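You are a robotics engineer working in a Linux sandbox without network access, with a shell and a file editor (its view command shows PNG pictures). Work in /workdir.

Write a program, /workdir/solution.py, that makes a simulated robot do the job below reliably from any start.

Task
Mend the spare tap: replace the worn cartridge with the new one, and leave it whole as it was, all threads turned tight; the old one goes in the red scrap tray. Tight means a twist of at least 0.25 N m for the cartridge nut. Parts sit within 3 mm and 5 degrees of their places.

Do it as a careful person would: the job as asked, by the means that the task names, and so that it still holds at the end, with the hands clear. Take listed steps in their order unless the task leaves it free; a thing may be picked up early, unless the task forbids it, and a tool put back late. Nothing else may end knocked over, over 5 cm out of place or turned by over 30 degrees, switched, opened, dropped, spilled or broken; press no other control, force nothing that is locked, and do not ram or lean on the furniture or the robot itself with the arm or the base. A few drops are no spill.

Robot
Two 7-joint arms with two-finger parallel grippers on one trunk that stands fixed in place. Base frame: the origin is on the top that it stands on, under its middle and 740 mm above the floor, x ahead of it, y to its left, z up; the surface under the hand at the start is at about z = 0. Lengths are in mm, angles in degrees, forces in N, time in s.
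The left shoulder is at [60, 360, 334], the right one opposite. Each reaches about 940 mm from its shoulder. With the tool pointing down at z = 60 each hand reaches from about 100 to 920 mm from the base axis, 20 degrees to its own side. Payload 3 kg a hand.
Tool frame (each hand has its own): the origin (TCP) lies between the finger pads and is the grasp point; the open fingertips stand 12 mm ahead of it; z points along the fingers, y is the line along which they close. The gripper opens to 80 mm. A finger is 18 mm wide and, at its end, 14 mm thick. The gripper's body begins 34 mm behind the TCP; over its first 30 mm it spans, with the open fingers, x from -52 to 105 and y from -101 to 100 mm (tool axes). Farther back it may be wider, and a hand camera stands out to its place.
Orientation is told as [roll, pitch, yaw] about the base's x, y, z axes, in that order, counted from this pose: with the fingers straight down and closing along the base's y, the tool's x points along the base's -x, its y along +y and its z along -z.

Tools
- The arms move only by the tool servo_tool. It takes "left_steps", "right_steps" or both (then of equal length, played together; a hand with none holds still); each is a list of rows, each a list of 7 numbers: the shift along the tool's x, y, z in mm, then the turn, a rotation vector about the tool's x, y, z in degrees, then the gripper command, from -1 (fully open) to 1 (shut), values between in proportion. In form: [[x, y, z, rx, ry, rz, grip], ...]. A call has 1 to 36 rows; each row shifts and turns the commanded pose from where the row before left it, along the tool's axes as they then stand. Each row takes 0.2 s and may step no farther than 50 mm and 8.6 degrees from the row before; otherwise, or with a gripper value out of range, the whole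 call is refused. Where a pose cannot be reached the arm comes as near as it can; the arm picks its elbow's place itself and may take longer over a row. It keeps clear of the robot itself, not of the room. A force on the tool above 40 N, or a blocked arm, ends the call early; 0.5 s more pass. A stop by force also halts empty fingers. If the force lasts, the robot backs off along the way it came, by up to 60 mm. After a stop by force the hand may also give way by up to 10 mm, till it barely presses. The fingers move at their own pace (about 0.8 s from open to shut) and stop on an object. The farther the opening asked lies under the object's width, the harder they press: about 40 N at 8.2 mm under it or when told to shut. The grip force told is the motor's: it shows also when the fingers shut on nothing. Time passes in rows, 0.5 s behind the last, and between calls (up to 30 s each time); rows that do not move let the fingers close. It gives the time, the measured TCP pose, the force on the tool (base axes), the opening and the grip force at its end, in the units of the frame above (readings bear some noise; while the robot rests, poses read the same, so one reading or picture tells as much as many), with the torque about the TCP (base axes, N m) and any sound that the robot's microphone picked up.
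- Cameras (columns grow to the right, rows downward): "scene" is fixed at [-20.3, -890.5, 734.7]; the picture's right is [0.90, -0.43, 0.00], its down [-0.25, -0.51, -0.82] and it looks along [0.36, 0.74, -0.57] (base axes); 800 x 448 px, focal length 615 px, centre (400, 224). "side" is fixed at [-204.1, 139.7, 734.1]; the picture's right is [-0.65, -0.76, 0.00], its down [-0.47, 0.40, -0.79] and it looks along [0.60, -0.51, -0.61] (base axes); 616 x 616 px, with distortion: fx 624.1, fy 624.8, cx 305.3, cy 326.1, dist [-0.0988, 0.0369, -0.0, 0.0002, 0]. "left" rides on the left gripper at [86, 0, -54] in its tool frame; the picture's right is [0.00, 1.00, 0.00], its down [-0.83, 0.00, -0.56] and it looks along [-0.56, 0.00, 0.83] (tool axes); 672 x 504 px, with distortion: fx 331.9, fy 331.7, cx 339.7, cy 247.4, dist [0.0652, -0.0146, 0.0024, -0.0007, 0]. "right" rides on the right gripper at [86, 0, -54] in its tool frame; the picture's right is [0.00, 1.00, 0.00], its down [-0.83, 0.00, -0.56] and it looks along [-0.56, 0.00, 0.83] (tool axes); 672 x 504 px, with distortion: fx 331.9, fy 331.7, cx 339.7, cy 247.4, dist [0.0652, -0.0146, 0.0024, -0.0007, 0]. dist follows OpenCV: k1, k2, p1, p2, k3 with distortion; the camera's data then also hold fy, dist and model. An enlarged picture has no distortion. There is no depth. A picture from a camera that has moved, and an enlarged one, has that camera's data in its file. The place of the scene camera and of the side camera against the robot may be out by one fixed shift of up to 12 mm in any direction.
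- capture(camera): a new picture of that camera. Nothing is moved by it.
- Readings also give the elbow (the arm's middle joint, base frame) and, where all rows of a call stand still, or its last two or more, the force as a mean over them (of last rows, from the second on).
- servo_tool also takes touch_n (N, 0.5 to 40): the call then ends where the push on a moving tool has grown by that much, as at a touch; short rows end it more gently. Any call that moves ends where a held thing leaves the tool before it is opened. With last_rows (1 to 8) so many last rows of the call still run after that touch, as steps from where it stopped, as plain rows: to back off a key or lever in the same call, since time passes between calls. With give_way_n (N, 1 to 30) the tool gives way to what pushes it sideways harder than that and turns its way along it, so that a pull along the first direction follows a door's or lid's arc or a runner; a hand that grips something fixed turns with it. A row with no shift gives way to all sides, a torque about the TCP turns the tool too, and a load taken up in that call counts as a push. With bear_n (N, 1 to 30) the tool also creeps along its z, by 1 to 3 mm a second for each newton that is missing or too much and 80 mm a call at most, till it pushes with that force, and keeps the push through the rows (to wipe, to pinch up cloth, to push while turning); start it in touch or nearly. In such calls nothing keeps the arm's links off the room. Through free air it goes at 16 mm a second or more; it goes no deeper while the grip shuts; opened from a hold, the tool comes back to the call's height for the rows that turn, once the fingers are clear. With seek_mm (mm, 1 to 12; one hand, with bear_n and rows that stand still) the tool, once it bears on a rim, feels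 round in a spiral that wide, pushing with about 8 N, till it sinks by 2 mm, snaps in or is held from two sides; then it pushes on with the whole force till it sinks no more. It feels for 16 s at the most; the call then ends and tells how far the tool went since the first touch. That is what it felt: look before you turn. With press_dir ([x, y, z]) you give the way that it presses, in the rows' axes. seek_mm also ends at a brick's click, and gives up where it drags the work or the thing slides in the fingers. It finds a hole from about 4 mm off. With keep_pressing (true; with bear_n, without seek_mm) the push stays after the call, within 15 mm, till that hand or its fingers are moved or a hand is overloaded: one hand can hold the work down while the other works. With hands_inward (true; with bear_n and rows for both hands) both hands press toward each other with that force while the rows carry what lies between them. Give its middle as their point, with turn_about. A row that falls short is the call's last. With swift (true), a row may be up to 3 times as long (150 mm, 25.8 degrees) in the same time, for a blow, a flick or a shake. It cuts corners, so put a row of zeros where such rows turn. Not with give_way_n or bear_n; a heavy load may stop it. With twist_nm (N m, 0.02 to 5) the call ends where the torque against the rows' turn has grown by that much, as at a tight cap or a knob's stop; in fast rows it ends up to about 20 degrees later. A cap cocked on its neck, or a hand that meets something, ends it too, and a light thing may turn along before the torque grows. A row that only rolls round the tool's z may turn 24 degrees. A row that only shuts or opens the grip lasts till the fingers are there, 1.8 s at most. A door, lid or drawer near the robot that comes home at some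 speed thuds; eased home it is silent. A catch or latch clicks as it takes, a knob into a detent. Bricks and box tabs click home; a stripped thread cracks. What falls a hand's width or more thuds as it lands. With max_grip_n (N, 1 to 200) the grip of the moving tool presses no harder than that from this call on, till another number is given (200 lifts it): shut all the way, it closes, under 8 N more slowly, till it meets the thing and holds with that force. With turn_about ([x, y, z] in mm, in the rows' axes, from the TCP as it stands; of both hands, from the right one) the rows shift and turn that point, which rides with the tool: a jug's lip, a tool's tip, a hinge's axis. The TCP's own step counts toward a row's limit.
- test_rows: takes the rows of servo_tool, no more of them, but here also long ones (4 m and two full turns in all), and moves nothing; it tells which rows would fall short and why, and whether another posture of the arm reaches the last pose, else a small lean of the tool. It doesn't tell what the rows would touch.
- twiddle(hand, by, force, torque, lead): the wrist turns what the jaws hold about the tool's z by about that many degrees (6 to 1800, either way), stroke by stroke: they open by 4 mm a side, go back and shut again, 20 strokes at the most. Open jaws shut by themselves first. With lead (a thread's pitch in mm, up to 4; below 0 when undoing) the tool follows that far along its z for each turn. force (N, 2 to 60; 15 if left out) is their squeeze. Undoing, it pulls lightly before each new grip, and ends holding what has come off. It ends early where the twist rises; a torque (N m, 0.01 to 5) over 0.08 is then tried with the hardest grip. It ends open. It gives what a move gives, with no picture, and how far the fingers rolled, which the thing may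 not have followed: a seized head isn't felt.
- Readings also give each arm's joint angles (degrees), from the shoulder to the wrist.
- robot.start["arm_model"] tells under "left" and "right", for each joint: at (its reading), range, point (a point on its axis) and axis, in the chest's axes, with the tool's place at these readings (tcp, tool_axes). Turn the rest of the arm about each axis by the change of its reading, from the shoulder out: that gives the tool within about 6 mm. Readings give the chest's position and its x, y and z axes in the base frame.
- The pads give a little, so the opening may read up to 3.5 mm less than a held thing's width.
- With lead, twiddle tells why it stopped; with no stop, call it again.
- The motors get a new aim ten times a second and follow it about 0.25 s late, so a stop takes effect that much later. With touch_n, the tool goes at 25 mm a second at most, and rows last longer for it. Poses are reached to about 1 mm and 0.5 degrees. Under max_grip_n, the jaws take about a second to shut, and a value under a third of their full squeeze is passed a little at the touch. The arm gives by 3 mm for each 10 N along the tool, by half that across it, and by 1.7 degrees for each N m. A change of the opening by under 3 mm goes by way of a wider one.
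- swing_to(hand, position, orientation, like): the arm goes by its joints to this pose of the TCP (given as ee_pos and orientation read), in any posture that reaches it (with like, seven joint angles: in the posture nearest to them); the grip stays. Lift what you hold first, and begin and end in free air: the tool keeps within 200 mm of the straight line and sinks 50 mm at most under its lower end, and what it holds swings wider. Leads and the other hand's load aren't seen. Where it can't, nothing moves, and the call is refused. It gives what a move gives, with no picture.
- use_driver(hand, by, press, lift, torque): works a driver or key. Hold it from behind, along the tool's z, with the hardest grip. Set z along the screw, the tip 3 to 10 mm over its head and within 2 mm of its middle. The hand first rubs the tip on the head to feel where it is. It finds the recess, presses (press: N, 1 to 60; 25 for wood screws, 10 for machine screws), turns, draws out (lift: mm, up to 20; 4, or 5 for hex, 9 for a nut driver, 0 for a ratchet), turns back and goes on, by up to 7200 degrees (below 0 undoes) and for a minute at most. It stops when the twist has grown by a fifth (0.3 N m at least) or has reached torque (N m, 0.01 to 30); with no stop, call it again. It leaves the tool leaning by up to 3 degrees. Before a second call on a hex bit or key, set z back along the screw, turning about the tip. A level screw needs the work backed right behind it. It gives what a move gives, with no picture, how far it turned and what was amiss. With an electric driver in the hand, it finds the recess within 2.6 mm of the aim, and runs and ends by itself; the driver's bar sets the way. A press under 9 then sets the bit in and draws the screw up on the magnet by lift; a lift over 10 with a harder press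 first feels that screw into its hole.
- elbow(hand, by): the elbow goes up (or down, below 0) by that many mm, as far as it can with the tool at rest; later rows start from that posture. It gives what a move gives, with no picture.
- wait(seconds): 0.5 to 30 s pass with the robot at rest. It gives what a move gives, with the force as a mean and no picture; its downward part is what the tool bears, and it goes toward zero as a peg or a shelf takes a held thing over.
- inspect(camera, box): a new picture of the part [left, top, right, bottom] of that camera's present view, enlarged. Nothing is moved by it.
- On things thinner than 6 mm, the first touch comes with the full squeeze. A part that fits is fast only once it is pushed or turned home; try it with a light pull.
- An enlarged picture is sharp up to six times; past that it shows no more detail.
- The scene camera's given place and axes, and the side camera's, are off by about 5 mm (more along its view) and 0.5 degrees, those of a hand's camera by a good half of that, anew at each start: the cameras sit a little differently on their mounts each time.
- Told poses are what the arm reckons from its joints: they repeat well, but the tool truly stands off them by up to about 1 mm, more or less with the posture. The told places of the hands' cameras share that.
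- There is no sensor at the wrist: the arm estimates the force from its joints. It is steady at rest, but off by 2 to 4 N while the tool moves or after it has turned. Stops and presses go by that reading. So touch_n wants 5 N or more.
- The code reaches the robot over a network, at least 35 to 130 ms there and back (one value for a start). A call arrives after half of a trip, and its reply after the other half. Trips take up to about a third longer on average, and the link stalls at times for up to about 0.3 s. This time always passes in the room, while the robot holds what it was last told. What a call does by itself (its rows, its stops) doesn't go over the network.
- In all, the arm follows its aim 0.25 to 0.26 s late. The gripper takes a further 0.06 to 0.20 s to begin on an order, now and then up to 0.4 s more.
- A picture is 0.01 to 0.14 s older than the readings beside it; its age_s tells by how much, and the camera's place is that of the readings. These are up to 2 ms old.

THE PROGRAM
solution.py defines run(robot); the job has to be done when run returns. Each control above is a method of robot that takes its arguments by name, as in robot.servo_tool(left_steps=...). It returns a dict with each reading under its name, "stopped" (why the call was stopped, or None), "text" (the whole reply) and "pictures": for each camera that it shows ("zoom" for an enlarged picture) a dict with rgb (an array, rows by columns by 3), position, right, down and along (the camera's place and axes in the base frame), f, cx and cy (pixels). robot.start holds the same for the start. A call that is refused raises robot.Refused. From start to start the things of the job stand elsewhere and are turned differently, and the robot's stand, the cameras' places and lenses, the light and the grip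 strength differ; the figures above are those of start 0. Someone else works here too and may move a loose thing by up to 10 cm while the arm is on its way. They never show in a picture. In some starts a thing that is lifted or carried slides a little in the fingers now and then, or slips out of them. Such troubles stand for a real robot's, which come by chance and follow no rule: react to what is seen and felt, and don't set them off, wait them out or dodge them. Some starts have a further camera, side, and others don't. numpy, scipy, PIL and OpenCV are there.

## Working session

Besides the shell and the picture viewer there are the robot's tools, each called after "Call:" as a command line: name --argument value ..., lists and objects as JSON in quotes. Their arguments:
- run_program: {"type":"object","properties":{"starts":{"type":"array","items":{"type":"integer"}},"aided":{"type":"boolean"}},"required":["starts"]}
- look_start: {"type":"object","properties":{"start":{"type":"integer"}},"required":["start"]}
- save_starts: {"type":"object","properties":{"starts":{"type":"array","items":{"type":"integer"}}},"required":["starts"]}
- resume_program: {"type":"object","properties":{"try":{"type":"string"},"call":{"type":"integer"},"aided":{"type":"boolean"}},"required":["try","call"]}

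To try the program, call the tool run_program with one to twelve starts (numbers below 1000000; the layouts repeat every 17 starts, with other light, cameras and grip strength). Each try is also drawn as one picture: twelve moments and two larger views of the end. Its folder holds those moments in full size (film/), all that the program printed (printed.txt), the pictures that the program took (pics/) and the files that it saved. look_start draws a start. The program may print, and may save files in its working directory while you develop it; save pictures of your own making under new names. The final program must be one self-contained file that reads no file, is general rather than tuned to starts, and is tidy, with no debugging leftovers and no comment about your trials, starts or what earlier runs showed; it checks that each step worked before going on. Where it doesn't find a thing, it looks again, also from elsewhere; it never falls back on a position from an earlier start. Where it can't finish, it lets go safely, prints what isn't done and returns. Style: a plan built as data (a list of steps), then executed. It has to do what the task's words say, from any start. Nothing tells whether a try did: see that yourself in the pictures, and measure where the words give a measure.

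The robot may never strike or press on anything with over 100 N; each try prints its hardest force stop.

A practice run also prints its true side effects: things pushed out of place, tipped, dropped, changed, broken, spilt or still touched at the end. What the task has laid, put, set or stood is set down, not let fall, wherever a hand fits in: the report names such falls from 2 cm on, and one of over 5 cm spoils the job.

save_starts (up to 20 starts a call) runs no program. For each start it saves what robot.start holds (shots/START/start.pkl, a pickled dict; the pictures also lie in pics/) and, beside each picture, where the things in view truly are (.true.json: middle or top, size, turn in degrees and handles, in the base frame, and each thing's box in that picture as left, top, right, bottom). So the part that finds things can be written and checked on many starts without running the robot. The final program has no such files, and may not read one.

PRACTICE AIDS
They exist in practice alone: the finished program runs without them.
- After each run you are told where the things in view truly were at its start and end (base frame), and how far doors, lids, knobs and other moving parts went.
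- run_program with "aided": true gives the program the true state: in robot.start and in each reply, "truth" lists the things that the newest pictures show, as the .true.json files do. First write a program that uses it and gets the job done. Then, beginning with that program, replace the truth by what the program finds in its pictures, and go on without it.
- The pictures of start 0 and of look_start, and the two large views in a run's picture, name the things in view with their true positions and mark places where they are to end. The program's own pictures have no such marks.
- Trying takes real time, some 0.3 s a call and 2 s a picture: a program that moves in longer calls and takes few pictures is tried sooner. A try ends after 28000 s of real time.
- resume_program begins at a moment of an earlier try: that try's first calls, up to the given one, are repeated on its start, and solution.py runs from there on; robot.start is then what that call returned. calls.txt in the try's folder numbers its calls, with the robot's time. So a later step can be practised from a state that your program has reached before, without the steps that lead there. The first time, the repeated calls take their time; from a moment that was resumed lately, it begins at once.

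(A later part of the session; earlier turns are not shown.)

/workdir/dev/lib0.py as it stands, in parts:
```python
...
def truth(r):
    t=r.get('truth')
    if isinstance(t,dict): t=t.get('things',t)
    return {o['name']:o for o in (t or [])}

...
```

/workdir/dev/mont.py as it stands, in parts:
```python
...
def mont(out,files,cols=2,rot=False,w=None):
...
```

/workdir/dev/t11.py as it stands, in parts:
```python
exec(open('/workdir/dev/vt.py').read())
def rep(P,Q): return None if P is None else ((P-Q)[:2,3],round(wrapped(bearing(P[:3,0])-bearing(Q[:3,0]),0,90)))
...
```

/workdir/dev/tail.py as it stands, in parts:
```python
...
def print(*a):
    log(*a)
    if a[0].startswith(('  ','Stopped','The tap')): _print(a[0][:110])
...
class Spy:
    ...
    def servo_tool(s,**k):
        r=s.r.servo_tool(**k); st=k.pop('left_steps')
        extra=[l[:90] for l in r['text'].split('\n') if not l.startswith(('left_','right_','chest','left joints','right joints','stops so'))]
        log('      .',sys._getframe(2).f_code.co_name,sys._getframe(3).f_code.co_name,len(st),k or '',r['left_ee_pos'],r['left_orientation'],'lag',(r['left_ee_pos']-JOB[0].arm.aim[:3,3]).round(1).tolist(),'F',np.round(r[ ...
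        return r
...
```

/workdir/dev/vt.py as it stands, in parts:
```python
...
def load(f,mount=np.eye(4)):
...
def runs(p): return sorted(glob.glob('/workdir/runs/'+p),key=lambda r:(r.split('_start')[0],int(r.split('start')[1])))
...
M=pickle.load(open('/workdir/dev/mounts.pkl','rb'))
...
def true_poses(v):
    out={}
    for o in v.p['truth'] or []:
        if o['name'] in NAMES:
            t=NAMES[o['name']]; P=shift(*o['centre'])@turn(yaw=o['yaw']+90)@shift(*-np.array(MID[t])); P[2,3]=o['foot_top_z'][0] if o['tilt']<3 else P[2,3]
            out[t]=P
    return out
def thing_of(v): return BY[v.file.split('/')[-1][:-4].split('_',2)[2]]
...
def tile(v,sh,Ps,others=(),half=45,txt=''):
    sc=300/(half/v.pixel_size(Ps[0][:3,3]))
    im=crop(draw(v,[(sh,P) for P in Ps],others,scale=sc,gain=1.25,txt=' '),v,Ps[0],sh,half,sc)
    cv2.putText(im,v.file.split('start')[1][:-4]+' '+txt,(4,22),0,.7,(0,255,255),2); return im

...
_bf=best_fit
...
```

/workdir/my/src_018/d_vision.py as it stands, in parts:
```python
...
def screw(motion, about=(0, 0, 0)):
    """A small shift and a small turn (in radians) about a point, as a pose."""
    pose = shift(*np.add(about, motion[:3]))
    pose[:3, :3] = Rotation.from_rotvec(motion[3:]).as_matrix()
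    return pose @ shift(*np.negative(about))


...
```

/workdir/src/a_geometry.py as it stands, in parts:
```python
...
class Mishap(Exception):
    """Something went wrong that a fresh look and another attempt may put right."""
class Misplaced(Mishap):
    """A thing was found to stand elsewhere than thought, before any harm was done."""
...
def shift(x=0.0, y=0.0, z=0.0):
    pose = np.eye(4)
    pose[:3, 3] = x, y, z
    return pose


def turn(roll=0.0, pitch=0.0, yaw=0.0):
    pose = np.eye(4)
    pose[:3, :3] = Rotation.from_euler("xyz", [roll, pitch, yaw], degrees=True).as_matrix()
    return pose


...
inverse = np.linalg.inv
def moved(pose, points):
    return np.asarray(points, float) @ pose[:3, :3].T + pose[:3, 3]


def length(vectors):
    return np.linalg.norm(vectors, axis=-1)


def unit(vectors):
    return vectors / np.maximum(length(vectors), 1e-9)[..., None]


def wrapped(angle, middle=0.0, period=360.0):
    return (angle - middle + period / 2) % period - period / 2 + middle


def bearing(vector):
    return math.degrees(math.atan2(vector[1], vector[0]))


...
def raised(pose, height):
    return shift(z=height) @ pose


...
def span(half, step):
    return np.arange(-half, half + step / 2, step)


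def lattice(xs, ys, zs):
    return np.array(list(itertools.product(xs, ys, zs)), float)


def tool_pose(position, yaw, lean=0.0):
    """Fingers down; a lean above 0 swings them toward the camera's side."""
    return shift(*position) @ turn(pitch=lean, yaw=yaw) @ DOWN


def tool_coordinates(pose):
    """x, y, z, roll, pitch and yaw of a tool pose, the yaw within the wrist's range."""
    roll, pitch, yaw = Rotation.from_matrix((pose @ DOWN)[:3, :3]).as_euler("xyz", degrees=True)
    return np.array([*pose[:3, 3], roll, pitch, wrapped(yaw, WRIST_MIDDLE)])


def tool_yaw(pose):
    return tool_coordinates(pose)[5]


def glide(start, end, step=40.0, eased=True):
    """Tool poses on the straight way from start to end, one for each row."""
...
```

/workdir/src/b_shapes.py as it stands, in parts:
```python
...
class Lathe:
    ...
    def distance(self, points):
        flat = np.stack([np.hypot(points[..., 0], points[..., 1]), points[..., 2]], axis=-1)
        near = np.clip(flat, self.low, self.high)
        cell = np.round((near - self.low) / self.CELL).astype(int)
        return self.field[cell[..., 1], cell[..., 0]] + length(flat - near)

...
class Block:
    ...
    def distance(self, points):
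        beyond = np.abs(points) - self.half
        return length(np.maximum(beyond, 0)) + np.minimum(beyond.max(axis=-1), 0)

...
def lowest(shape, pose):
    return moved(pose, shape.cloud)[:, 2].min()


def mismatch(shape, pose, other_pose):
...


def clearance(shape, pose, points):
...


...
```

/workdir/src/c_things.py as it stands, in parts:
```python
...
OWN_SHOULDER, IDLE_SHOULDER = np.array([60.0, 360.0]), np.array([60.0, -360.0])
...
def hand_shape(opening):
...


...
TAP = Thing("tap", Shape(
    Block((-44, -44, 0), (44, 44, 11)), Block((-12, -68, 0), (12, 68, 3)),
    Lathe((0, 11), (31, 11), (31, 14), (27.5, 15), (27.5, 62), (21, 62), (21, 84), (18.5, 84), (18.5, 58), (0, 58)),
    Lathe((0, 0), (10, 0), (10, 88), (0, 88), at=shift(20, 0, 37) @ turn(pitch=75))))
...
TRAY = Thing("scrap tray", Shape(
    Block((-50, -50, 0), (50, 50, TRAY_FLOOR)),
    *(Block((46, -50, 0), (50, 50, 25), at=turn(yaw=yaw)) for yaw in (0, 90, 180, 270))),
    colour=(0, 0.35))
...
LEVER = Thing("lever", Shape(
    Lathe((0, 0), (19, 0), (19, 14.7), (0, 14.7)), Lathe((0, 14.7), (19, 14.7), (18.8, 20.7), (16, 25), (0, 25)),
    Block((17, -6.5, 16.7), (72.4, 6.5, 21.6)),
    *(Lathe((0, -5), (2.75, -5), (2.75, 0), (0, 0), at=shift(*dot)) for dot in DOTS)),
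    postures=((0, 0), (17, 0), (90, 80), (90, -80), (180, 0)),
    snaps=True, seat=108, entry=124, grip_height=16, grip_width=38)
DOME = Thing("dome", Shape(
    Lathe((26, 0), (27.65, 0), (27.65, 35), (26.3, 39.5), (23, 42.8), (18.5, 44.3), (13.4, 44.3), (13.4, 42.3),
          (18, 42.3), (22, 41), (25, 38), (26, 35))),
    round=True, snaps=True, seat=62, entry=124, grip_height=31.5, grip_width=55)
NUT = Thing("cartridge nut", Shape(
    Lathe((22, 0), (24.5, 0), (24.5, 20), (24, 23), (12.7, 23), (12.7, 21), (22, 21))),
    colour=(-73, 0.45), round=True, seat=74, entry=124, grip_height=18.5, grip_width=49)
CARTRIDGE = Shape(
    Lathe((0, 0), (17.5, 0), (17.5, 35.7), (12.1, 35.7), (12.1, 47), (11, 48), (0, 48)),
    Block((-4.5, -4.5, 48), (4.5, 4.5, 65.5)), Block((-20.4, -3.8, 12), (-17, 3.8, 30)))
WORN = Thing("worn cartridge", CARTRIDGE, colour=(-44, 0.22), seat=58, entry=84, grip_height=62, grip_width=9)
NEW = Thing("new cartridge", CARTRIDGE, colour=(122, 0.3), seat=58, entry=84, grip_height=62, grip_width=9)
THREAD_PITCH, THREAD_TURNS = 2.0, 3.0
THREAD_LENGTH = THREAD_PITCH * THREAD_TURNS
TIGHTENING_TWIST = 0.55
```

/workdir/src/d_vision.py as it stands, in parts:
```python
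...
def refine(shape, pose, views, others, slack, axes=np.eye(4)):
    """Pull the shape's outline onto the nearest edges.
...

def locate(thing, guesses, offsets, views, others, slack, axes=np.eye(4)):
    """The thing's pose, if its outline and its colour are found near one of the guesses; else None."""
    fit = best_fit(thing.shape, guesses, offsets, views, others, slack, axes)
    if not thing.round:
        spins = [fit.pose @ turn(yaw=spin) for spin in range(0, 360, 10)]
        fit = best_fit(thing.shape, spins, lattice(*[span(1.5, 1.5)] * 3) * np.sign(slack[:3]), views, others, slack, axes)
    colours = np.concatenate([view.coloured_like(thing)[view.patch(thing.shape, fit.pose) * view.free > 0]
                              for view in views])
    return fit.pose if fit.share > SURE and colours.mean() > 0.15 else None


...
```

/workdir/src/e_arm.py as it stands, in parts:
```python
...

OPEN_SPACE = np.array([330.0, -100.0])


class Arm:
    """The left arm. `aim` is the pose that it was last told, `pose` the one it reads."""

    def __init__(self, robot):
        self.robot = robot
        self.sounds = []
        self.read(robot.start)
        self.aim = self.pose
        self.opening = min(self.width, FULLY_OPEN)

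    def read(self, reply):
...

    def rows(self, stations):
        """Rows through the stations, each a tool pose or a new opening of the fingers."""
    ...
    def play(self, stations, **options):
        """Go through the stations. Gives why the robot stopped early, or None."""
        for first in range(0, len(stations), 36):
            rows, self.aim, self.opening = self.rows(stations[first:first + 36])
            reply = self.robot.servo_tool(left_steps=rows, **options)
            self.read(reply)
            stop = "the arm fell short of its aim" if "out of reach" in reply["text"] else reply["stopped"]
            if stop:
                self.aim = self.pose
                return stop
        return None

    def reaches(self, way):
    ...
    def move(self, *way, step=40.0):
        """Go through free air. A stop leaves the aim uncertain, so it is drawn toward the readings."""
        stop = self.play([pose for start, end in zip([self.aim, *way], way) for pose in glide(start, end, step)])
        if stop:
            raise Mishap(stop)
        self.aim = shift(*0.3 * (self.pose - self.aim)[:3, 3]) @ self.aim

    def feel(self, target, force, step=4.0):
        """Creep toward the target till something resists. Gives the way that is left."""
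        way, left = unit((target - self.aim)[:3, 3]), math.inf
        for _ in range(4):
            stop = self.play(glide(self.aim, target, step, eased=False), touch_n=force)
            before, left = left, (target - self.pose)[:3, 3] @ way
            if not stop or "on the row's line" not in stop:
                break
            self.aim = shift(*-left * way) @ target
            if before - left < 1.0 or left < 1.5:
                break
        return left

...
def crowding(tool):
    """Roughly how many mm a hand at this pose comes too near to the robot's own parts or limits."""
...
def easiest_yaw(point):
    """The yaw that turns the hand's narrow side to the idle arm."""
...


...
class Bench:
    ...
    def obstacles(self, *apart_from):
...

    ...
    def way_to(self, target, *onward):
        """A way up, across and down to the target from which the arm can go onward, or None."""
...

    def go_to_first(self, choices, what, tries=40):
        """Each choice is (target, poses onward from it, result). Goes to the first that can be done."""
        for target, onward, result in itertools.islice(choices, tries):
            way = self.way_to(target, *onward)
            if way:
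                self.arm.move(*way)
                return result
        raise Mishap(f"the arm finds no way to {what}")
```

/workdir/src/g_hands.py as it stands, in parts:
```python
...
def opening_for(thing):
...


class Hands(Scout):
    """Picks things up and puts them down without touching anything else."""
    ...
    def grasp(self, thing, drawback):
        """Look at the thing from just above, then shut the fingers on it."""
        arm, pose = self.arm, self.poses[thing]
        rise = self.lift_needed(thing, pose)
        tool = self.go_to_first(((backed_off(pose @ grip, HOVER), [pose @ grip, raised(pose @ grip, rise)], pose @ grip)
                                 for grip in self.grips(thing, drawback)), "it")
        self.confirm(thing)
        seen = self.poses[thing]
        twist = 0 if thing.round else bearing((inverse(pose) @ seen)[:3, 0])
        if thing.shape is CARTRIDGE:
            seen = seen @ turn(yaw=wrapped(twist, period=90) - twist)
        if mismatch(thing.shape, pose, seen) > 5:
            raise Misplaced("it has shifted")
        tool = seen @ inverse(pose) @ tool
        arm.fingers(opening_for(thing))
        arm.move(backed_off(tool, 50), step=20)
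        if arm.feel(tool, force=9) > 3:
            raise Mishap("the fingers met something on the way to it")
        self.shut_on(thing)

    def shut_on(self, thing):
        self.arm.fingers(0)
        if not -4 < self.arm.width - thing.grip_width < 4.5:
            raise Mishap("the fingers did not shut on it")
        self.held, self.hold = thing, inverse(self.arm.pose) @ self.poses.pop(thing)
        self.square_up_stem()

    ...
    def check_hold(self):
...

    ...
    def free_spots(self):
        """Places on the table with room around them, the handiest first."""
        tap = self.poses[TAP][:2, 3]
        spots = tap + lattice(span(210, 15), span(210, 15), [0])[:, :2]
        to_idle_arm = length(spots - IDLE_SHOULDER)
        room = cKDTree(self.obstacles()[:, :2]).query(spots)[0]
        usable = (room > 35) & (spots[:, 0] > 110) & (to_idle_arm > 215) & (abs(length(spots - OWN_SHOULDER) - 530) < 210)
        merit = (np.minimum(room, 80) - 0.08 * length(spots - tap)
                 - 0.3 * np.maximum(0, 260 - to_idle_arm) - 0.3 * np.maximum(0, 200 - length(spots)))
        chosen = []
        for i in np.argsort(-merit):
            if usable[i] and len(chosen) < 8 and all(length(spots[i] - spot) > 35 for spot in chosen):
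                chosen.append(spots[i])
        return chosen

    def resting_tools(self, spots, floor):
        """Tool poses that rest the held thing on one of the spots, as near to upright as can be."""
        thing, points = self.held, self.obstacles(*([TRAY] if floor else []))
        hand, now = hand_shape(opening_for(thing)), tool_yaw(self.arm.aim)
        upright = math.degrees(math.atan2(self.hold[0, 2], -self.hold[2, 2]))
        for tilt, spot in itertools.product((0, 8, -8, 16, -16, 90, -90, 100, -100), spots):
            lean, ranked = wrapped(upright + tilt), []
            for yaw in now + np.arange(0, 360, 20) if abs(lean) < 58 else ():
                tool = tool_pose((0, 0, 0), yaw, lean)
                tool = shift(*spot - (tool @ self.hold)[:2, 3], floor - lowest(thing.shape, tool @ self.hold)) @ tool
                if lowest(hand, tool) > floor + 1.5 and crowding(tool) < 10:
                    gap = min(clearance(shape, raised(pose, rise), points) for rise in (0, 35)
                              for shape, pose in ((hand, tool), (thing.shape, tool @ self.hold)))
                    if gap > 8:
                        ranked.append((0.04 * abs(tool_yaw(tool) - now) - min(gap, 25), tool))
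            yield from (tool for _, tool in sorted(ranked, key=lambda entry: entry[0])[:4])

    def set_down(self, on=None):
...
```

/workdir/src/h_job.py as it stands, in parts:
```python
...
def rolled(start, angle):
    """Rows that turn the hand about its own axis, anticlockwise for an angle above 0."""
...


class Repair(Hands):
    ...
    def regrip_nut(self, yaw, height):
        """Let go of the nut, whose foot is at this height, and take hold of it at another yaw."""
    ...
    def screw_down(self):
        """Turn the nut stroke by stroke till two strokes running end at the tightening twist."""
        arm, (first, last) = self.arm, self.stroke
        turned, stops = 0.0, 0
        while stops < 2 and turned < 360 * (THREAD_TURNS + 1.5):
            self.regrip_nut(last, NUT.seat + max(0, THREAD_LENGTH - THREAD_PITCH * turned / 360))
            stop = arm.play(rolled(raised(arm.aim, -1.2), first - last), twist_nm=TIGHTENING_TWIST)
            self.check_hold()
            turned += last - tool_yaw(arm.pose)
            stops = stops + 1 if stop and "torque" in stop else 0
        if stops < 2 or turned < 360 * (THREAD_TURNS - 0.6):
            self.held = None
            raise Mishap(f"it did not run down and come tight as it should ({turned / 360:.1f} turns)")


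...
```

```bash
cd /workdir && cat > dev/t12.py <<'EOF'
import glob,pickle,sys,types
src=''.join(open(f).read() for f in sorted(glob.glob('/workdir/src/[a-h]_*.py')))
exec(compile(src,'src','exec'))
np.set_printoptions(precision=1,suppress=True,linewidth=180)
f=sys.argv[1]
p=pickle.load(open(f,'rb')); T={t.name:t for t in (TAP,TRAY,LEVER,DOME,NUT,WORN,NEW)}
h=Hands.__new__(Hands); h.poses={T[k]:v for k,v in p['poses'].items()}; h.clutter=np.load(f.rsplit('/',1)[0]+'/clutter.npy')
h.held=T[p['tag'].split(' ',1)[1]]; h.hold=p['hold']; h.arm=types.SimpleNamespace(aim=tool_pose((186,-251,160),-104),reaches=lambda w:True)
sp=h.free_spots(); print(sp)
for t in itertools.islice(h.resting_tools(sp,0.0),30): print(tool_coordinates(t), h.way_to(raised(t,40)) is not None)
im=np.full((900,900,3),255,np.uint8); px=lambda q:(int(450-q[1]-150),int(800-q[0]))
for q in h.obstacles(): cv2.circle(im,px(q),1,(int(min(255,max(0,q[2]*2))),0,int(max(0,255-q[2]*2))),-1)
for q in sp: cv2.circle(im,px(q),6,(0,160,0),2)
for q in (IDLE_SHOULDER,(0,0)): cv2.circle(im,px(q),60,(0,0,0),2)
cv2.imwrite('/workdir/my/spots.png',im)
EOF
python3 dev/t12.py runs/019_start16/v025*.pkl
```

```text
[array([ 350.9, -221. ]), array([ 350.9, -266. ]), array([ 305.9, -206. ]), array([ 200.9, -131. ]), array([185.9, -86. ]), array([ 380.9, -161. ]), array([ 380.9, -296. ]), array([ 380.9, -116. ])]
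[ 378.  -161.9   21.8    0.    -7.9   -4. ] True
[ 378.5 -162.8   21.8    0.    -7.9   16. ] True
[ 378.  -116.9   21.8    0.    -7.9   -4. ] True
[ 205.7 -128.5   24.4    0.   -15.9 -164. ] True
[ 375.6 -159.8   24.4    0.   -15.9  -24. ] True
[ 375.5 -116.7   24.4    0.   -15.9   -4. ] True
```

View /workdir/my/spots.png

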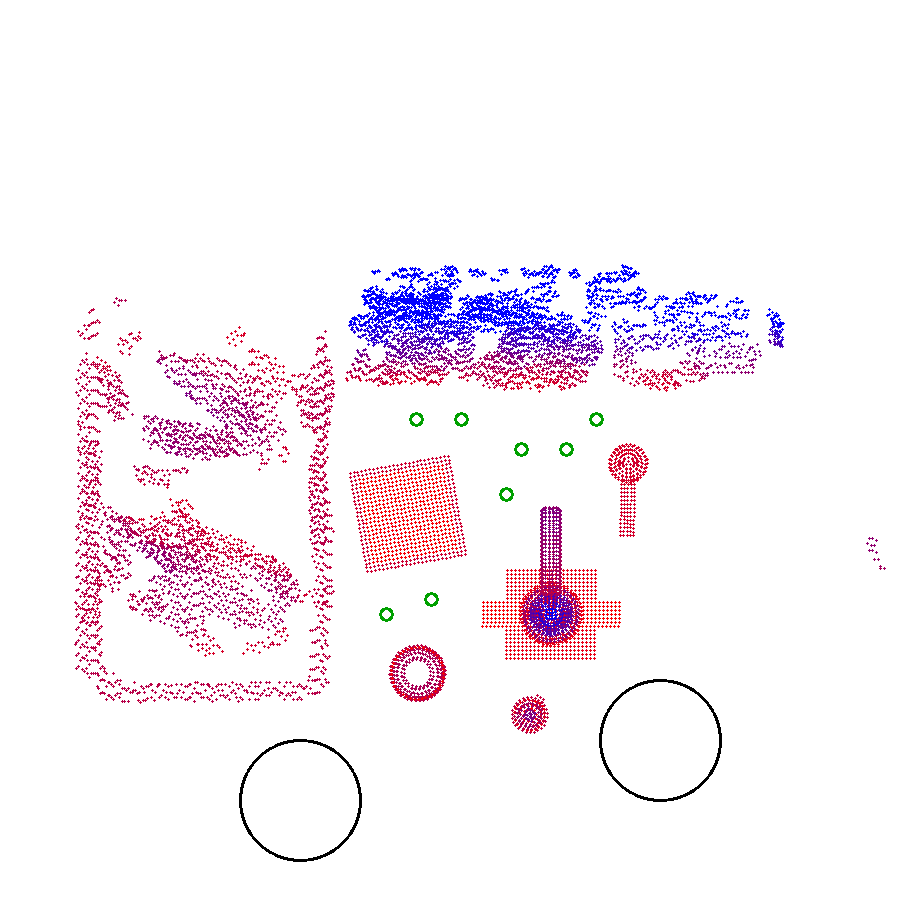

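```bash
cd /workdir && cat >> dev/t12.py <<'EOF'
thing=h.held; pts=h.obstacles(); hand=hand_shape(opening_for(thing))
for spot in sp[:4]:
  print(spot)
  for yaw in range(-260,40,20):
    tool=tool_pose((*spot,18.5),yaw)
    d=[(round(float(pc.distance(moved(b,moved(inverse(tool),pts))).min()))) for pc,b in hand.pieces]
    print('   ',yaw,round(crowding(tool)),d)
EOF
python3 dev/t12.py runs/019_start16/v025*.pkl | sed -n '8,40p'
```

```text
[ 350.9 -221. ]
    -260 0 [12, 1, 27, 3, -15, 21, 27, 45]
    -240 0 [13, 5, 27, 3, -16, 18, 12, 32]
    -220 0 [24, 17, 30, 12, -9, 10, -10, 27]
    -200 0 [28, 21, 40, 30, 11, -3, -13, 35]
    -180 0 [23, 12, 40, 30, 26, 8, -15, 51]
    -160 0 [23, 12, 35, 31, 20, 12, -10, 38]
    -140 0 [26, 15, 24, 13, -2, 8, -6, 28]
    -120 0 [35, 26, 12, 6, -6, -2, 4, 29]
    -100 0 [35, 20, 12, 6, -12, 7, 27, 44]
    -80 0 [27, 3, 12, 1, -15, 17, 27, 45]
    -60 0 [27, 3, 13, 5, -16, 18, 27, 32]
    -40 0 [30, 12, 24, 17, -9, 12, 27, 27]
    -20 0 [40, 30, 28, 21, 11, 19, 17, 35]
    0 0 [40, 30, 23, 12, 26, 26, -5, 51]
    20 0 [35, 31, 23, 12, 20, 18, -15, 38]
[ 350.9 -266. ]
    -260 0 [11, 4, 27, 6, -13, 10, 27, 47]
    -240 0 [15, 7, 19, 17, -8, -3, 16, 31]
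    -220 0 [21, 17, 3, 5, -2, -1, -3, 30]
    -200 0 [36, 30, -3, 3, 15, 7, -19, 35]
    -180 0 [50, 48, -3, 3, 26, 8, -17, 51]
    -160 0 [46, 37, 7, 9, 16, -3, -12, 37]
    -140 0 [33, 20, 23, 23, -1, -1, -7, 33]
    -120 0 [25, 2, 18, 10, -15, 10, 11, 31]
    -100 0 [25, 0, 11, 3, -16, 15, 28, 41]
    -80 0 [27, 6, 11, 4, -13, 21, 29, 47]
    -60 0 [19, 17, 15, 7, -8, 18, 18, 31]
    -40 0 [3, 5, 21, 17, -2, 14, -4, 30]
    -20 0 [-3, 3, 36, 30, 15, 19, -14, 35]
    0 0 [-3, 3, 50, 48, 26, 27, -12, 51]
    20 0 [7, 9, 46, 37, 16, 19, 2, 37]
[ 305.9 -206. ]
```

```bash
cd /workdir && cat > dev/t13.py <<'EOF'
exec(open('/workdir/dev/vt.py').read())
tiles=[]
for r in runs('018*')+runs('019*'):
    for f in sorted(glob.glob(r+'/v*confirm*cartridge.pkl')):
        p=pickle.load(open(f,'rb')); v=load(f,p['mount'] if 'mount' in p else M[r][0]); t=thing_of(v)
        tp=true_poses(v)
        if t not in tp or v.truth[t.name]['tilt']>3: continue
        tap=p['poses']['tap'] if 'poses' in p else shift(z=-108)@M[r][1]
        oth=[(TAP.shape,tap)]+[(k.shape,P) for k,P in tp.items() if k is not t]
        base=_bf(t.shape,[tp[t]],lattice(span(3,1.5),span(3,1.5),[0]),[v],oth,(3,3,0,0,0,8),np.eye(4))
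        fits=[refine(t.shape,base.pose@turn(yaw=a),[v],oth,(3,3,0,0,0,8)) for a in (0,90,180,270)]
        cam=bearing(moved(inverse(tp[t]),v.eye))
        print(f.split('runs/')[1][:40],'cam az %4.0f'%cam,'%.2f'%fits[0].share,[round(x.evidence-fits[0].evidence) for x in fits[1:]])
        if max(x.evidence for x in fits[1:])>fits[0].evidence-1: tiles.append(tile(v,t.shape,[fits[0].pose],oth,half=45))
mont(tiles[:6],'/workdir/my/spin.png',3,500)
EOF
python3 dev/t13.py; sed -n 1,15p dev/mont.py
```

```text
018_start0/v017_confirm_worn_cartridge.p cam az    4 0.90 [13, -1, 12]
018_start0/v019_confirm_worn_cartridge.p cam az    3 0.77 [0, -3, -2]
018_start0/v020_confirm_new_cartridge.pk cam az   91 0.84 [-10, -11, -20]
018_start0/v029_confirm_new_cartridge.pk cam az   91 0.84 [-17, -15, -19]
018_start2/v018_confirm_worn_cartridge.p cam az   -1 0.86 [12, 5, 6]
018_start2/v020_confirm_worn_cartridge.p cam az   -0 0.86 [-2, -7, -6]
018_start2/v021_confirm_new_cartridge.pk cam az   89 0.87 [-17, -19, -40]
018_start2/v023_confirm_new_cartridge.pk cam az   88 0.87 [-10, -1, -16]
018_start5/v018_confirm_worn_cartridge.p cam az   88 0.85 [-20, -13, -23]
018_start5/v020_confirm_worn_cartridge.p cam az   88 0.85 [-10, -14, -21]
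018_start5/v021_confirm_new_cartridge.pk cam az  -76 0.89 [-28, -30, -11]
018_start5/v026_confirm_new_cartridge.pk cam az   -2 0.89 [1, -14, -2]
018_start5/v028_confirm_new_cartridge.pk cam az   -1 0.85 [3, -6, 10]
018_start7/v016_confirm_worn_cartridge.p cam az -179 0.85 [-12, -19, -12]
018_start7/v018_confirm_worn_cartridge.p cam az -179 0.85 [-26, -28, -32]
018_start7/v019_confirm_new_cartridge.pk cam az   91 0.85 [-8, -9, -20]
018_start7/v021_confirm_new_cartridge.pk cam az   91 0.84 [-17, -17, -14]
018_start10/v016_confirm_worn_cartridge. cam az -180 0.83 [-12, -22, -15]
018_start10/v018_confirm_worn_cartridge. cam az -180 0.72 [-36, -27, -24]
018_start10/v019_confirm_new_cartridge.p cam az -180 0.79 [-37, -32, -35]
018_start10/v021_confirm_new_cartridge.p cam az -180 0.84 [-8, -25, -19]
019_start1/v029_confirm_worn_cartridge.p cam az -179 0.79 [-20, -23, -13]
019_start1/v031_confirm_worn_cartridge.p cam az -179 0.85 [-30, -26, -31]
019_start1/v033_confirm_new_cartridge.pk cam az   90 0.81 [-12, -23, -30]
019_start1/v035_confirm_new_cartridge.pk cam az   91 0.80 [-9, 3, -14]
019_start16/v028_confirm_worn_cartridge. cam az   -2 0.84 [11, 6, 2]
019_start16/v030_confirm_worn_cartridge. cam az   -1 0.82 [-5, -16, -1]
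019_start16/v032_confirm_new_cartridge.p cam az  -45 0.86 [-7, -12, 2]
019_start16/v034_confirm_new_cartridge.p cam az  -38 0.88 [-17, -6, 5]
019_start16/v035_confirm_new_cartridge.p cam az   -5 0.81 [-6, -18, -7]
019_start16/v038_confirm_new_cartridge.p cam az   -0 0.83 [-3, -21, -4]
019_start16/v039_confirm_new_cartridge.p cam az   -1 0.83 [-12, -20, -8]
019_start16/v041_confirm_new_cartridge.p cam az   -1 0.87 [14, 2, 11]
import sys,cv2,numpy as np
def mont(out,files,cols=2,rot=False,w=None):
    ims=[cv2.imread(f) if isinstance(f,str) else f for f in files]
    if rot: ims=[cv2.rotate(i,cv2.ROTATE_180) for i in ims]
    if w: ims=[cv2.resize(i,(w,int(i.shape[0]*w/i.shape[1])),interpolation=cv2.INTER_AREA) for i in ims]
    H=max(i.shape[0] for i in ims);W=max(i.shape[1] for i in ims)
    rows=-(-len(ims)//cols)
    M=np.zeros((rows*H,cols*W,3),np.uint8)
    for k,i in enumerate(ims):
        y,x=k//cols*H,k%cols*W
        M[y:y+i.shape[0],x:x+i.shape[1]]=i
        if isinstance(files[k],str): cv2.putText(M,'/'.join(files[k].replace('/pics','').split('/')[-2:])[:-4],(x+4,y+14),0,0.45,(0,255,255),1)
    cv2.imwrite(out,M)
if __name__=='__main__':
    import argparse[ WARN:0@9.942] global loadsave.cpp:275 findDecoder imread_('w'): can't open/read file: check file path/integrity
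[ WARN:0@9.942] global loadsave.cpp:275 findDecoder imread_('o'): can't open/read file: check file path/integrity
[ WARN:0@9.942] global loadsave.cpp:275 findDecoder imread_('r'): can't open/read file: check file path/integrity
[ WARN:0@9.942] global loadsave.cpp:275 findDecoder imread_('k'): can't open/read file: check file path/integrity
[ WARN:0@9.942] global loadsave.cpp:275 findDecoder imread_('d'): can't open/read file: check file path/integrity
[ WARN:0@9.942] global loadsave.cpp:275 findDecoder imread_('i'): can't open/read file: check file path/integrity
[ WARN:0@9.942] global loadsave.cpp:275 findDecoder imread_('r'): can't open/read file: check file path/integrity
[ WARN:0@9.942] global loadsave.cpp:275 findDecoder imread_('m'): can't open/read file: check file path/integrity
[ WARN:0@9.942] global loadsave.cpp:275 findDecoder imread_('y'): can't open/read file: check file path/integrity
[ WARN:0@9.942] global loadsave.cpp:275 findDecoder imread_('s'): can't open/read file: check file path/integrity
[ WARN:0@9.942] global loadsave.cpp:275 findDecoder imread_('p'): can't open/read file: check file path/integrity
[ WARN:0@9.942] global loadsave.cpp:275 findDecoder imread_('i'): can't open/read file: check file path/integrity
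[ WARN:0@9.942] global loadsave.cpp:275 findDecoder imread_('n'): can't open/read file: check file path/integrity
[ WARN:0@9.942] global loadsave.cpp:275 findDecoder imread_('p'): can't open/read file: check file path/integrity
[ WARN:0@9.942] global loadsave.cpp:275 findDecoder imread_('n'): can't open/read file: check file path/integrity
[ WARN:0@9.942] global loadsave.cpp:275 findDecoder imread_('g'): can't open/read file: check file path/integrity
Traceback (most recent call last):
  File "/workdir/dev/t13.py", line 15, in <module>
    mont(tiles[:6],'/workdir/my/spin.png',3,500)
    ~~~~^^^^^^^^^^^^^^^^^^^^^^^^^^^^^^^^^^^^^^^^
  File "/workdir/dev/mont.py", line 6, in mont
    H=max(i.shape[0] for i in ims);W=max(i.shape[1] for i in ims)
  File "/workdir/dev/mont.py", line 6, in <genexpr>
    H=max(i.shape[0] for i in ims);W=max(i.shape[1] for i in ims)
          ^^^^^^^
AttributeError: 'NoneType' object has no attribute 'shape'
```

```bash
cd /workdir && sed -i "s#^mont(tiles.*#mont('/workdir/my/spin.png',tiles[:6],3,w=520)#; s#if max(x.evidence for x in fits\[1:\])>fits\[0\].evidence-1: tiles.append(tile(v,t.shape,\[fits\[0\].pose\],oth,half=45))#if max(x.evidence for x in fits[1:])>fits[0].evidence+1 and tp[t][2,3]<9: tiles.append(tile(v,t.shape,[max(fits,key=lambda x:x.evidence).pose],oth,half=42))#" dev/t13.py && python3 dev/t13.py >/dev/null
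```

```text
(no output)
```

View /workdir/my/spin.png

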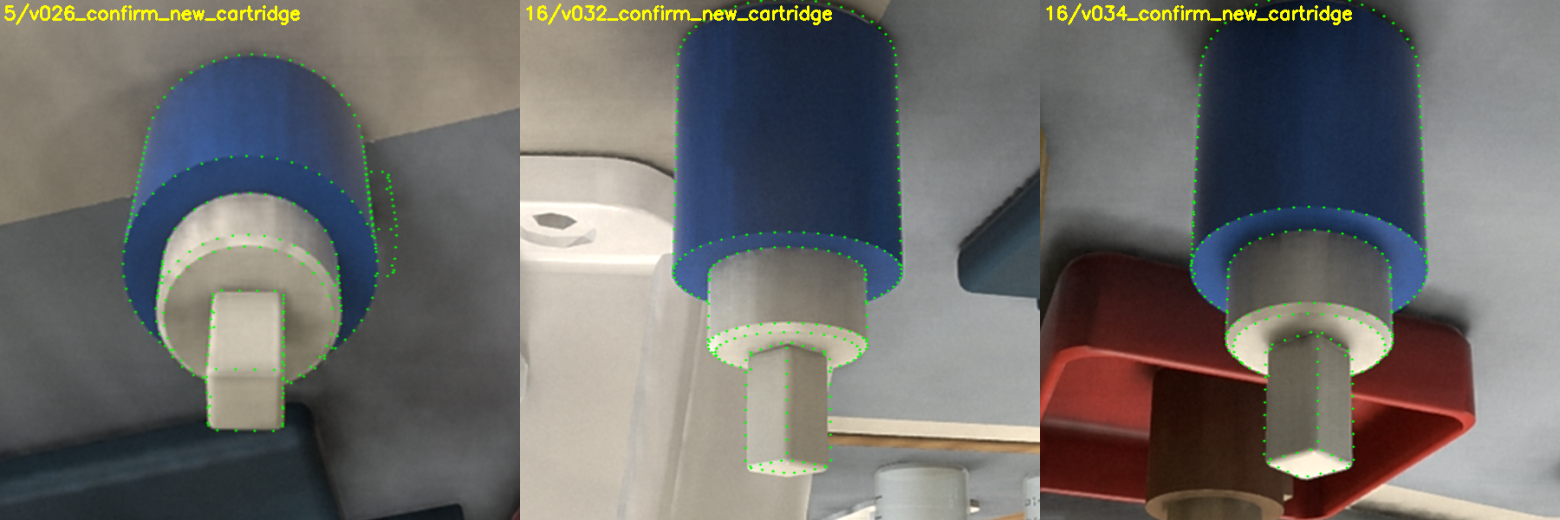

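```bash
cd /workdir && ls runs | sed 's/_start.*//' | uniq -c | tr '\n' ' '; echo; for r in runs/017* runs/018* runs/016*; do echo -n "$r: "; ls $r | grep pkl | sed 's/v[0-9]*_//' | sort | uniq -c | tr -s ' \n' ' '; echo; done | cut -c1-260 | head -30
```

```text
      1 002       1 003       1 004       1 005       1 006       1 007       1 008       1 009       1 010       1 011       1 012       1 013       1 014       2 015       2 016       1 017      12 018       2 019 
runs/017_start16: 
runs/018_start0:  4 calib.pkl 4 confirm_cartridge_nut.pkl 4 confirm_dome.pkl 4 confirm_lever.pkl 2 confirm_new_cartridge.pkl 2 confirm_worn_cartridge.pkl 2 hold_cartridge_nut.pkl 2 hold_dome.pkl 2 hold_lever.pkl 8 hold_new_cartridge.pkl 1 hold_worn_cartridge.p
runs/018_start10:  3 calib.pkl 4 confirm_cartridge_nut.pkl 4 confirm_dome.pkl 4 confirm_lever.pkl 2 confirm_new_cartridge.pkl 2 confirm_worn_cartridge.pkl 2 hold_cartridge_nut.pkl 2 hold_dome.pkl 2 hold_lever.pkl 1 hold_new_cartridge.pkl 1 hold_worn_cartridge.
runs/018_start13:  3 calib.pkl 4 survey.pkl 
runs/018_start14:  5 calib.pkl 2 confirm_dome.pkl 2 confirm_lever.pkl 1 hold_dome.pkl 1 hold_lever.pkl 4 survey.pkl 
runs/018_start15:  4 calib.pkl 1 confirm_cartridge_nut.pkl 2 confirm_dome.pkl 2 confirm_lever.pkl 1 hold_dome.pkl 1 hold_lever.pkl 4 survey.pkl 
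runs/018_start16:  3 calib.pkl 4 survey.pkl 
runs/018_start2:  5 calib.pkl 4 confirm_cartridge_nut.pkl 5 confirm_dome.pkl 4 confirm_lever.pkl 2 confirm_new_cartridge.pkl 2 confirm_worn_cartridge.pkl 2 hold_cartridge_nut.pkl 2 hold_dome.pkl 2 hold_lever.pkl 1 hold_new_cartridge.pkl 1 hold_worn_cartridge.p
runs/018_start3:  3 calib.pkl 4 survey.pkl 
runs/018_start4:  3 calib.pkl 4 survey.pkl 
runs/018_start5:  5 calib.pkl 4 confirm_cartridge_nut.pkl 4 confirm_dome.pkl 4 confirm_lever.pkl 3 confirm_new_cartridge.pkl 2 confirm_worn_cartridge.pkl 2 hold_cartridge_nut.pkl 2 hold_dome.pkl 2 hold_lever.pkl 1 hold_new_cartridge.pkl 1 hold_worn_cartridge.p
runs/018_start7:  3 calib.pkl 4 confirm_cartridge_nut.pkl 4 confirm_dome.pkl 4 confirm_lever.pkl 2 confirm_new_cartridge.pkl 2 confirm_worn_cartridge.pkl 2 hold_cartridge_nut.pkl 2 hold_dome.pkl 2 hold_lever.pkl 1 hold_new_cartridge.pkl 1 hold_worn_cartridge.p
runs/018_start9:  5 calib.pkl 1 confirm_dome.pkl 2 confirm_lever.pkl 1 hold_lever.pkl 4 survey.pkl 
runs/016_start0: 
runs/016_start16: 
```

```bash
cd /workdir && for r in runs/019_start1 runs/019_start16; do tail -1 $r/log.txt; wc -l $r/calls.txt; ls -l --time-style=full-iso $r/*.pkl | awk '{print $7,$9}' | sed -n '1p;10p;20p;30p;40p;$p' | cut -c1-8,19-; ls -l --time-style=full-iso $r/printed.txt | awk '{print $7}'; cut -d' ' -f2-6 $r/calls.txt | head -3; done; df -h /workdir | tail -1; du -sh runs; du -sh runs/019_start1
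```

```text
cpu 39.989480719
295 runs/019_start1/calls.txt
02:08:17 runs/019_start1/v000_survey.pkl
02:09:16 runs/019_start1/v009_calib.pkl
02:11:35 runs/019_start1/v019_confirm_lever.pkl
02:14:55 runs/019_start1/v029_confirm_worn_cartridge.pkl
02:18:50 runs/019_start1/v039_confirm_cartridge_nut.pkl
02:21:55 runs/019_start1/v048_bench.pkl
02:21:55.261855866
3.7 s swing_to
4.5 s servo_tool
4.5 s test_rows
cpu 54.942085711
592 runs/019_start16/calls.txt
02:08:16 runs/019_start16/v000_survey.pkl
02:09:20 runs/019_start16/v009_calib.pkl
02:11:43 runs/019_start16/v019_bench.pkl
02:18:32 runs/019_start16/v029_hold_worn_cartridge.pkl
02:22:32 runs/019_start16/v039_confirm_new_cartridge.pkl
02:34:02 runs/019_start16/v060_bench.pkl
02:34:02.513886540
4.0 s swing_to
4.8 s servo_tool
4.9 s test_rows
/dev/vda        252G  2.3G   79G   3% /
825M	runs
77M	runs/019_start1
```

```bash
cd /workdir && cat > /tmp/ed.py <<'EOF'
def sub(f,a,b):
    p='/workdir/src/'+f; s=open(p).read(); assert s.count(a)==1,(f,a,s.count(a)); open(p,'w').write(s.replace(a,b))
EOF
cp /tmp/ed.py dev/ed.py; cat > /tmp/e1.py <<'EOF'
exec(open('/workdir/dev/ed.py').read())
sub('e_arm.py','''OPEN_SPACE = np.array([330.0, -100.0])


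class Arm:
    """The left arm. `aim` is the pose that it was last told, `pose` the one it reads."""
''','''OPEN_SPACE = np.array([330.0, -100.0])
TRACKING_NOISE = np.diag(np.repeat([0.5, 0.005], 3) ** 2)   # mm and radians


class Arm:
    """The left arm. `pose` is what it reads; `aim` is the pose that its rows are counted from.

    A stop leaves the aim unknown, so it is estimated from the readings; `doubt` is its covariance.
    """
''')
sub('e_arm.py','''        self.aim = self.pose
        self.opening = min''','''        self.aim, self.doubt = self.pose, TRACKING_NOISE
        self.opening = min''')
sub('e_arm.py','''            rows, self.aim, self.opening = self.rows(stations[first:first + 36])
            reply = self.robot.servo_tool(left_steps=rows, **options)
            self.read(reply)
            stop = "the arm fell short of its aim" if "out of reach" in reply["text"] else reply["stopped"]
            if stop:
                self.aim = self.pose
                return stop
        return None
''','''            rows, aim, opening = self.rows(stations[first:first + 36])
            reply = self.robot.servo_tool(left_steps=rows, **options)
            self.read(reply)
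            carry = np.eye(6)
            carry[:3, 3:] = np.cross((aim - self.aim)[:3, 3], np.eye(3))
            self.aim, self.doubt, self.opening = aim, carry @ self.doubt @ carry.T, opening
            stop = "the arm fell short of its aim" if "out of reach" in reply["text"] else reply["stopped"]
            if stop:
                self.aim, self.doubt = self.pose, 100 * TRACKING_NOISE
                return stop
        return None
''')
sub('e_arm.py','''        """Go through free air. A stop leaves the aim uncertain, so it is drawn toward the readings."""
        stop = self.play([pose for start, end in zip([self.aim, *way], way) for pose in glide(start, end, step)])
        if stop:
            raise Mishap(stop)
        self.aim = shift(*0.3 * (self.pose - self.aim)[:3, 3]) @ self.aim
''','''        """Go through free air, and learn the aim better from where the hand comes to rest."""
        stop = self.play([pose for start, end in zip([self.aim, *way], way) for pose in glide(start, end, step)])
        if stop:
            raise Mishap(stop)
        error = [*(self.pose - self.aim)[:3, 3], *Rotation.from_matrix((self.pose @ inverse(self.aim))[:3, :3]).as_rotvec()]
        gain = self.doubt @ inverse(self.doubt + TRACKING_NOISE)
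        self.aim = screw(gain @ error, self.aim[:3, 3]) @ self.aim
        self.doubt = self.doubt - gain @ self.doubt + 0.003 * TRACKING_NOISE
''')
sub('e_arm.py','''        way, left = unit((target - self.aim)[:3, 3]), math.inf
''','''        way, left, doubt = unit((target - self.aim)[:3, 3]), math.inf, self.doubt
''')
sub('e_arm.py','''            self.aim = shift(*-left * way) @ target
''','''            self.aim, self.doubt = shift(*-left * way) @ target, doubt + TRACKING_NOISE
''')
sub('e_arm.py','tries=40','tries=90')
sub('d_vision.py','''def locate(thing, guesses, offsets, views, others, slack, axes=np.eye(4)):
    """The thing's pose, if its outline and its colour are found near one of the guesses; else None."""
''','''def locate(thing, guesses, offsets, views, others, slack, axes=np.eye(4)):
    """The thing's pose, if its outline and its colour are found near one of the guesses; else None.

    One view alone may not show a cartridge's key, so it can only change the guessed spin a little.
    """
''')
sub('d_vision.py','for spin in range(0, 360, 10)]','for spin in span(180 if len(views) > 1 else 40, 10)]')
sub('g_hands.py','''        seen = self.poses[thing]
        twist = 0 if thing.round else bearing((inverse(pose) @ seen)[:3, 0])
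        if thing.shape is CARTRIDGE:
            seen = seen @ turn(yaw=wrapped(twist, period=90) - twist)
        if mismatch(thing.shape, pose, seen) > 5:
            raise Misplaced("it has shifted")
        tool = seen @ inverse(pose) @ tool
''','''        if mismatch(thing.shape, pose, self.poses[thing]) > 5:
            raise Misplaced("it has shifted")
        tool = self.poses[thing] @ inverse(pose) @ tool
''')
sub('g_hands.py','''        self.held, self.hold = thing, inverse(self.arm.pose) @ self.poses.pop(thing)
''','''        hold = inverse(self.arm.pose) @ self.poses.pop(thing)
        self.held, self.hold = thing, shift(y=-moved(hold, (0, 0, thing.grip_height))[1]) @ hold
''')
sub('g_hands.py','len(chosen) < 8 and all(length(spots[i] - spot) > 35','len(chosen) < 30 and all(length(spots[i] - spot) > 20')
sub('g_hands.py','''            for yaw in now + np.arange(0, 360, 20) if abs(lean) < 58 else ():
                tool = tool_pose((0, 0, 0), yaw, lean)
                tool = shift(*spot - (tool @ self.hold)[:2, 3], floor - lowest(thing.shape, tool @ self.hold)) @ tool
                if lowest(hand, tool) > floor + 1.5 and crowding(tool) < 10:
                    gap = min(clearance(shape, raised(pose, rise), points) for rise in (0, 35)
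                              for shape, pose in ((hand, tool), (thing.shape, tool @ self.hold)))
                    if gap > 8:
                        ranked.append((0.04 * abs(tool_yaw(tool) - now) - min(gap, 25), tool))
            yield from (tool for _, tool in sorted(ranked, key=lambda entry: entry[0])[:4])
''','''            for yaw in now + np.arange(0, 360, 10) if abs(lean) < 58 else ():
                tool = tool_pose((0, 0, 0), yaw, lean)
                tool = shift(*spot - (tool @ self.hold)[:2, 3], floor - lowest(thing.shape, tool @ self.hold)) @ tool
                if lowest(hand, tool) > floor + 1.5 and crowding(tool) < 10 and clearance(hand, tool, points) > 8:
                    gap = min(clearance(shape, raised(pose, rise), points) for rise in (0, 35)
                              for shape, pose in ((hand, tool), (thing.shape, tool @ self.hold)))
                    cost = 0.04 * abs(tool_yaw(tool) - now) + self.awkwardness(thing, tool @ self.hold) - min(gap, 25)
                    if gap > 8:
                        ranked.append((cost, tool))
            yield from (tool for _, tool in sorted(ranked, key=lambda entry: entry[0])[::3][:4])

    def awkwardness(self, thing, pose):
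        """How hard it is to pick a thing up from this pose by the grip that suits the tap best."""
        tap = self.poses[TAP]
        yaw = easiest_yaw(tap[:3, 3]) + bearing(pose[:3, 0]) - bearing(tap[:3, 0])
        return 0 if thing.round else 0.3 * crowding(tool_pose(pose[:3, 3], yaw))
''')
sub('h_job.py','''        """Turn the nut stroke by stroke till two strokes running end at the tightening twist."""
        arm, (first, last) = self.arm, self.stroke
        turned, stops = 0.0, 0
        while stops < 2 and turned < 360 * (THREAD_TURNS + 1.5):
            self.regrip_nut(last, NUT.seat + max(0, THREAD_LENGTH - THREAD_PITCH * turned / 360))
            stop = arm.play(rolled(raised(arm.aim, -1.2), first - last), twist_nm=TIGHTENING_TWIST)
            self.check_hold()
            turned += last - tool_yaw(arm.pose)
            stops = stops + 1 if stop and "torque" in stop else 0
        if stops < 2 or turned < 360 * (THREAD_TURNS - 0.6):
            self.held = None
            raise Mishap(f"it did not run down and come tight as it should ({turned / 360:.1f} turns)")
''','''        """Turn the nut stroke by stroke till it is tight in three strokes running.

        It is tight where a stroke is stopped by the twist, or ends with the wrist held back by it.
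        """
        arm, (first, last) = self.arm, self.stroke
        turned, free_run, tight_strokes = 0.0, 0.0, 0
        while tight_strokes < 3 and free_run < 360 * (THREAD_TURNS + 3):
            self.regrip_nut(last, NUT.seat + max(0, THREAD_LENGTH - THREAD_PITCH * turned / 360))
            stop = arm.play(rolled(raised(arm.aim, -1.2), first - last), twist_nm=TIGHTENING_TWIST)
            self.check_hold()
            turned += last - tool_yaw(arm.pose)
            free_run = free_run if tight_strokes else turned
            is_tight = "torque" in stop if stop else (tool_yaw(arm.pose) - first) / WRIST_GIVE > 1.2 * LEAST_TWIST
            tight_strokes = tight_strokes + 1 if is_tight else 0
        if tight_strokes < 3 or free_run < 360 * (THREAD_TURNS - 0.6):
            self.held = None
            raise Mishap(f"it did not run down and come tight as it should ({free_run / 360:.1f} turns)")
''')
sub('c_things.py','TIGHTENING_TWIST = 0.55','LEAST_TWIST, TIGHTENING_TWIST = 0.25, 0.55   # N m\nWRIST_GIVE = 1.7                             # degrees for each N m')
EOF
python3 /tmp/e1.py; grep -h "screw_down put_on_tap" runs/019_start1/log.txt | cut -c1-220; grep -h "unscrew pick_up" runs/019_start1/log.txt | cut -c1-170
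```

```text
      . screw_down put_on_tap 11 {'twist_nm': 0.55} [234.9, -200.4, 97.6] [-0.1, 0.1, 112.0] lag [-0.2, 0.2, -0.2] F [-4.0, 5.0, -2.0] Tz -0.01 w 48.9 39.7 ['clock: 344.1']
      . screw_down put_on_tap 11 {'twist_nm': 0.55} [234.7, -199.7, 96.0] [0.0, 0.2, 111.9] lag [-0.4, 0.9, -0.6] F [-6.0, 3.0, -2.0] Tz 0.02 w 48.6 40.3 ['clock: 353.9']
      . screw_down put_on_tap 11 {'twist_nm': 0.55} [234.6, -199.6, 95.1] [-0.1, -0.1, 111.7] lag [-0.5, 1.0, -0.3] F [-5.0, 6.0, -0.0] Tz -0.04 w 48.0 40.1 ['clock: 364.2']
      . screw_down put_on_tap 11 {'twist_nm': 0.55} [234.6, -200.0, 94.0] [-0.2, 0.1, 112.1] lag [-0.5, 0.6, -0.1] F [-2.0, 2.0, -2.0] Tz -0.03 w 48.3 39.8 ['clock: 373.8']
      . screw_down put_on_tap 11 {'twist_nm': 0.55} [234.8, -200.0, 93.5] [0.0, 0.2, 113.9] lag [-0.3, 0.6, 0.6] F [-1.0, -3.0, -0.0] Tz -0.72 w 48.9 40.0 ['clock: 383.9', 'stopped in row 11 (left hand): the torque grew 
      . screw_down put_on_tap 11 {'twist_nm': 0.55} [234.8, -200.5, 92.2] [0.0, 0.0, -37.9] lag [-0.3, 0.1, 0.4] F [-2.0, 0.0, -0.0] Tz 0.14 w 48.3 39.3 ['clock: 391.5', 'stopped in row 3 (left hand): the torque grew by 
      . unscrew pick_up 11  [234.1, -199.9, 93.8] [0.1, -0.1, -27.2] lag [-1.0, 0.7, -1.4] F [-2.0, 2.0, 0.0] Tz -0.2 w 48.0 40.0 ['clock: 187.9']
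      . unscrew pick_up 2  [234.1, -199.9, 93.9] [0.1, 0.0, -27.3] lag [-1.0, 0.7, -4.3] F [-2.0, -1.0, -6.0] Tz -0.13 w 48.0 39.8 ['clock: 188.9']
      . unscrew pick_up 1  [234.1, -199.9, 93.9] [0.1, 0.0, -27.3] lag [-1.0, 0.7, -0.3] F [-3.0, 4.0, 0.0] Tz -0.1 w 48.0 40.0 ['clock: 189.6']
      . unscrew pick_up 11  [234.2, -200.1, 96.2] [-0.1, -0.1, -27.5] lag [-0.9, 0.5, -0.2] F [-3.0, 4.0, 2.0] Tz -0.11 w 48.6 39.7 ['clock: 199.5']
      . unscrew pick_up 2  [234.2, -200.1, 96.2] [-0.1, 0.0, -27.5] lag [-0.9, 0.5, -3.2] F [-2.0, 1.0, -4.0] Tz -0.13 w 48.6 40.0 ['clock: 200.5']
      . unscrew pick_up 1  [234.2, -200.1, 96.2] [-0.1, 0.0, -27.5] lag [-0.9, 0.5, 0.8] F [-3.0, 5.0, 5.0] Tz -0.12 w 48.6 40.2 ['clock: 201.3']
      . unscrew pick_up 11  [234.2, -200.3, 96.4] [0.0, 0.0, -27.5] lag [-0.9, 0.3, -1.3] F [1.0, 4.0, 0.0] Tz -0.26 w 48.6 40.4 ['clock: 211.0']
      . unscrew pick_up 2  [234.2, -200.3, 96.4] [0.0, 0.0, -27.7] lag [-0.9, 0.3, -4.3] F [2.0, 2.0, -8.0] Tz -0.21 w 48.6 40.0 ['clock: 212.0']
      . unscrew pick_up 1  [234.2, -200.3, 96.4] [0.0, 0.1, -27.7] lag [-0.9, 0.3, -0.3] F [1.0, 6.0, 1.0] Tz -0.2 w 48.6 40.3 ['clock: 212.8']
      . unscrew pick_up 11  [234.5, -200.2, 97.8] [0.0, -0.1, -27.5] lag [-0.6, 0.4, -1.1] F [-1.0, 6.0, 0.0] Tz -0.21 w 48.6 40.0 ['clock: 223.2']
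      . unscrew pick_up 2  [234.5, -200.2, 97.8] [0.0, -0.1, -27.6] lag [-0.6, 0.4, -4.1] F [0.0, 3.0, -7.0] Tz -0.2 w 48.6 40.8 ['clock: 224.1']
      . unscrew pick_up 1  [234.5, -200.2, 97.8] [0.0, -0.1, -27.6] lag [-0.6, 0.4, -0.1] F [-1.0, 7.0, 1.0] Tz -0.14 w 48.6 39.0 ['clock: 224.9']
      . unscrew pick_up 11  [235.0, -200.4, 100.5] [-0.1, 0.3, -27.5] lag [-0.1, 0.2, 0.5] F [-1.0, 1.0, -1.0] Tz -0.15 w 48.6 39.9 ['clock: 235.1']
      . unscrew pick_up 2  [235.1, -200.4, 103.1] [0.0, 0.2, -27.7] lag [-0.0, 0.2, 0.1] F [-0.0, -0.0, 0.0] Tz -0.27 w 48.6 39.7 ['clock: 236.1']
```

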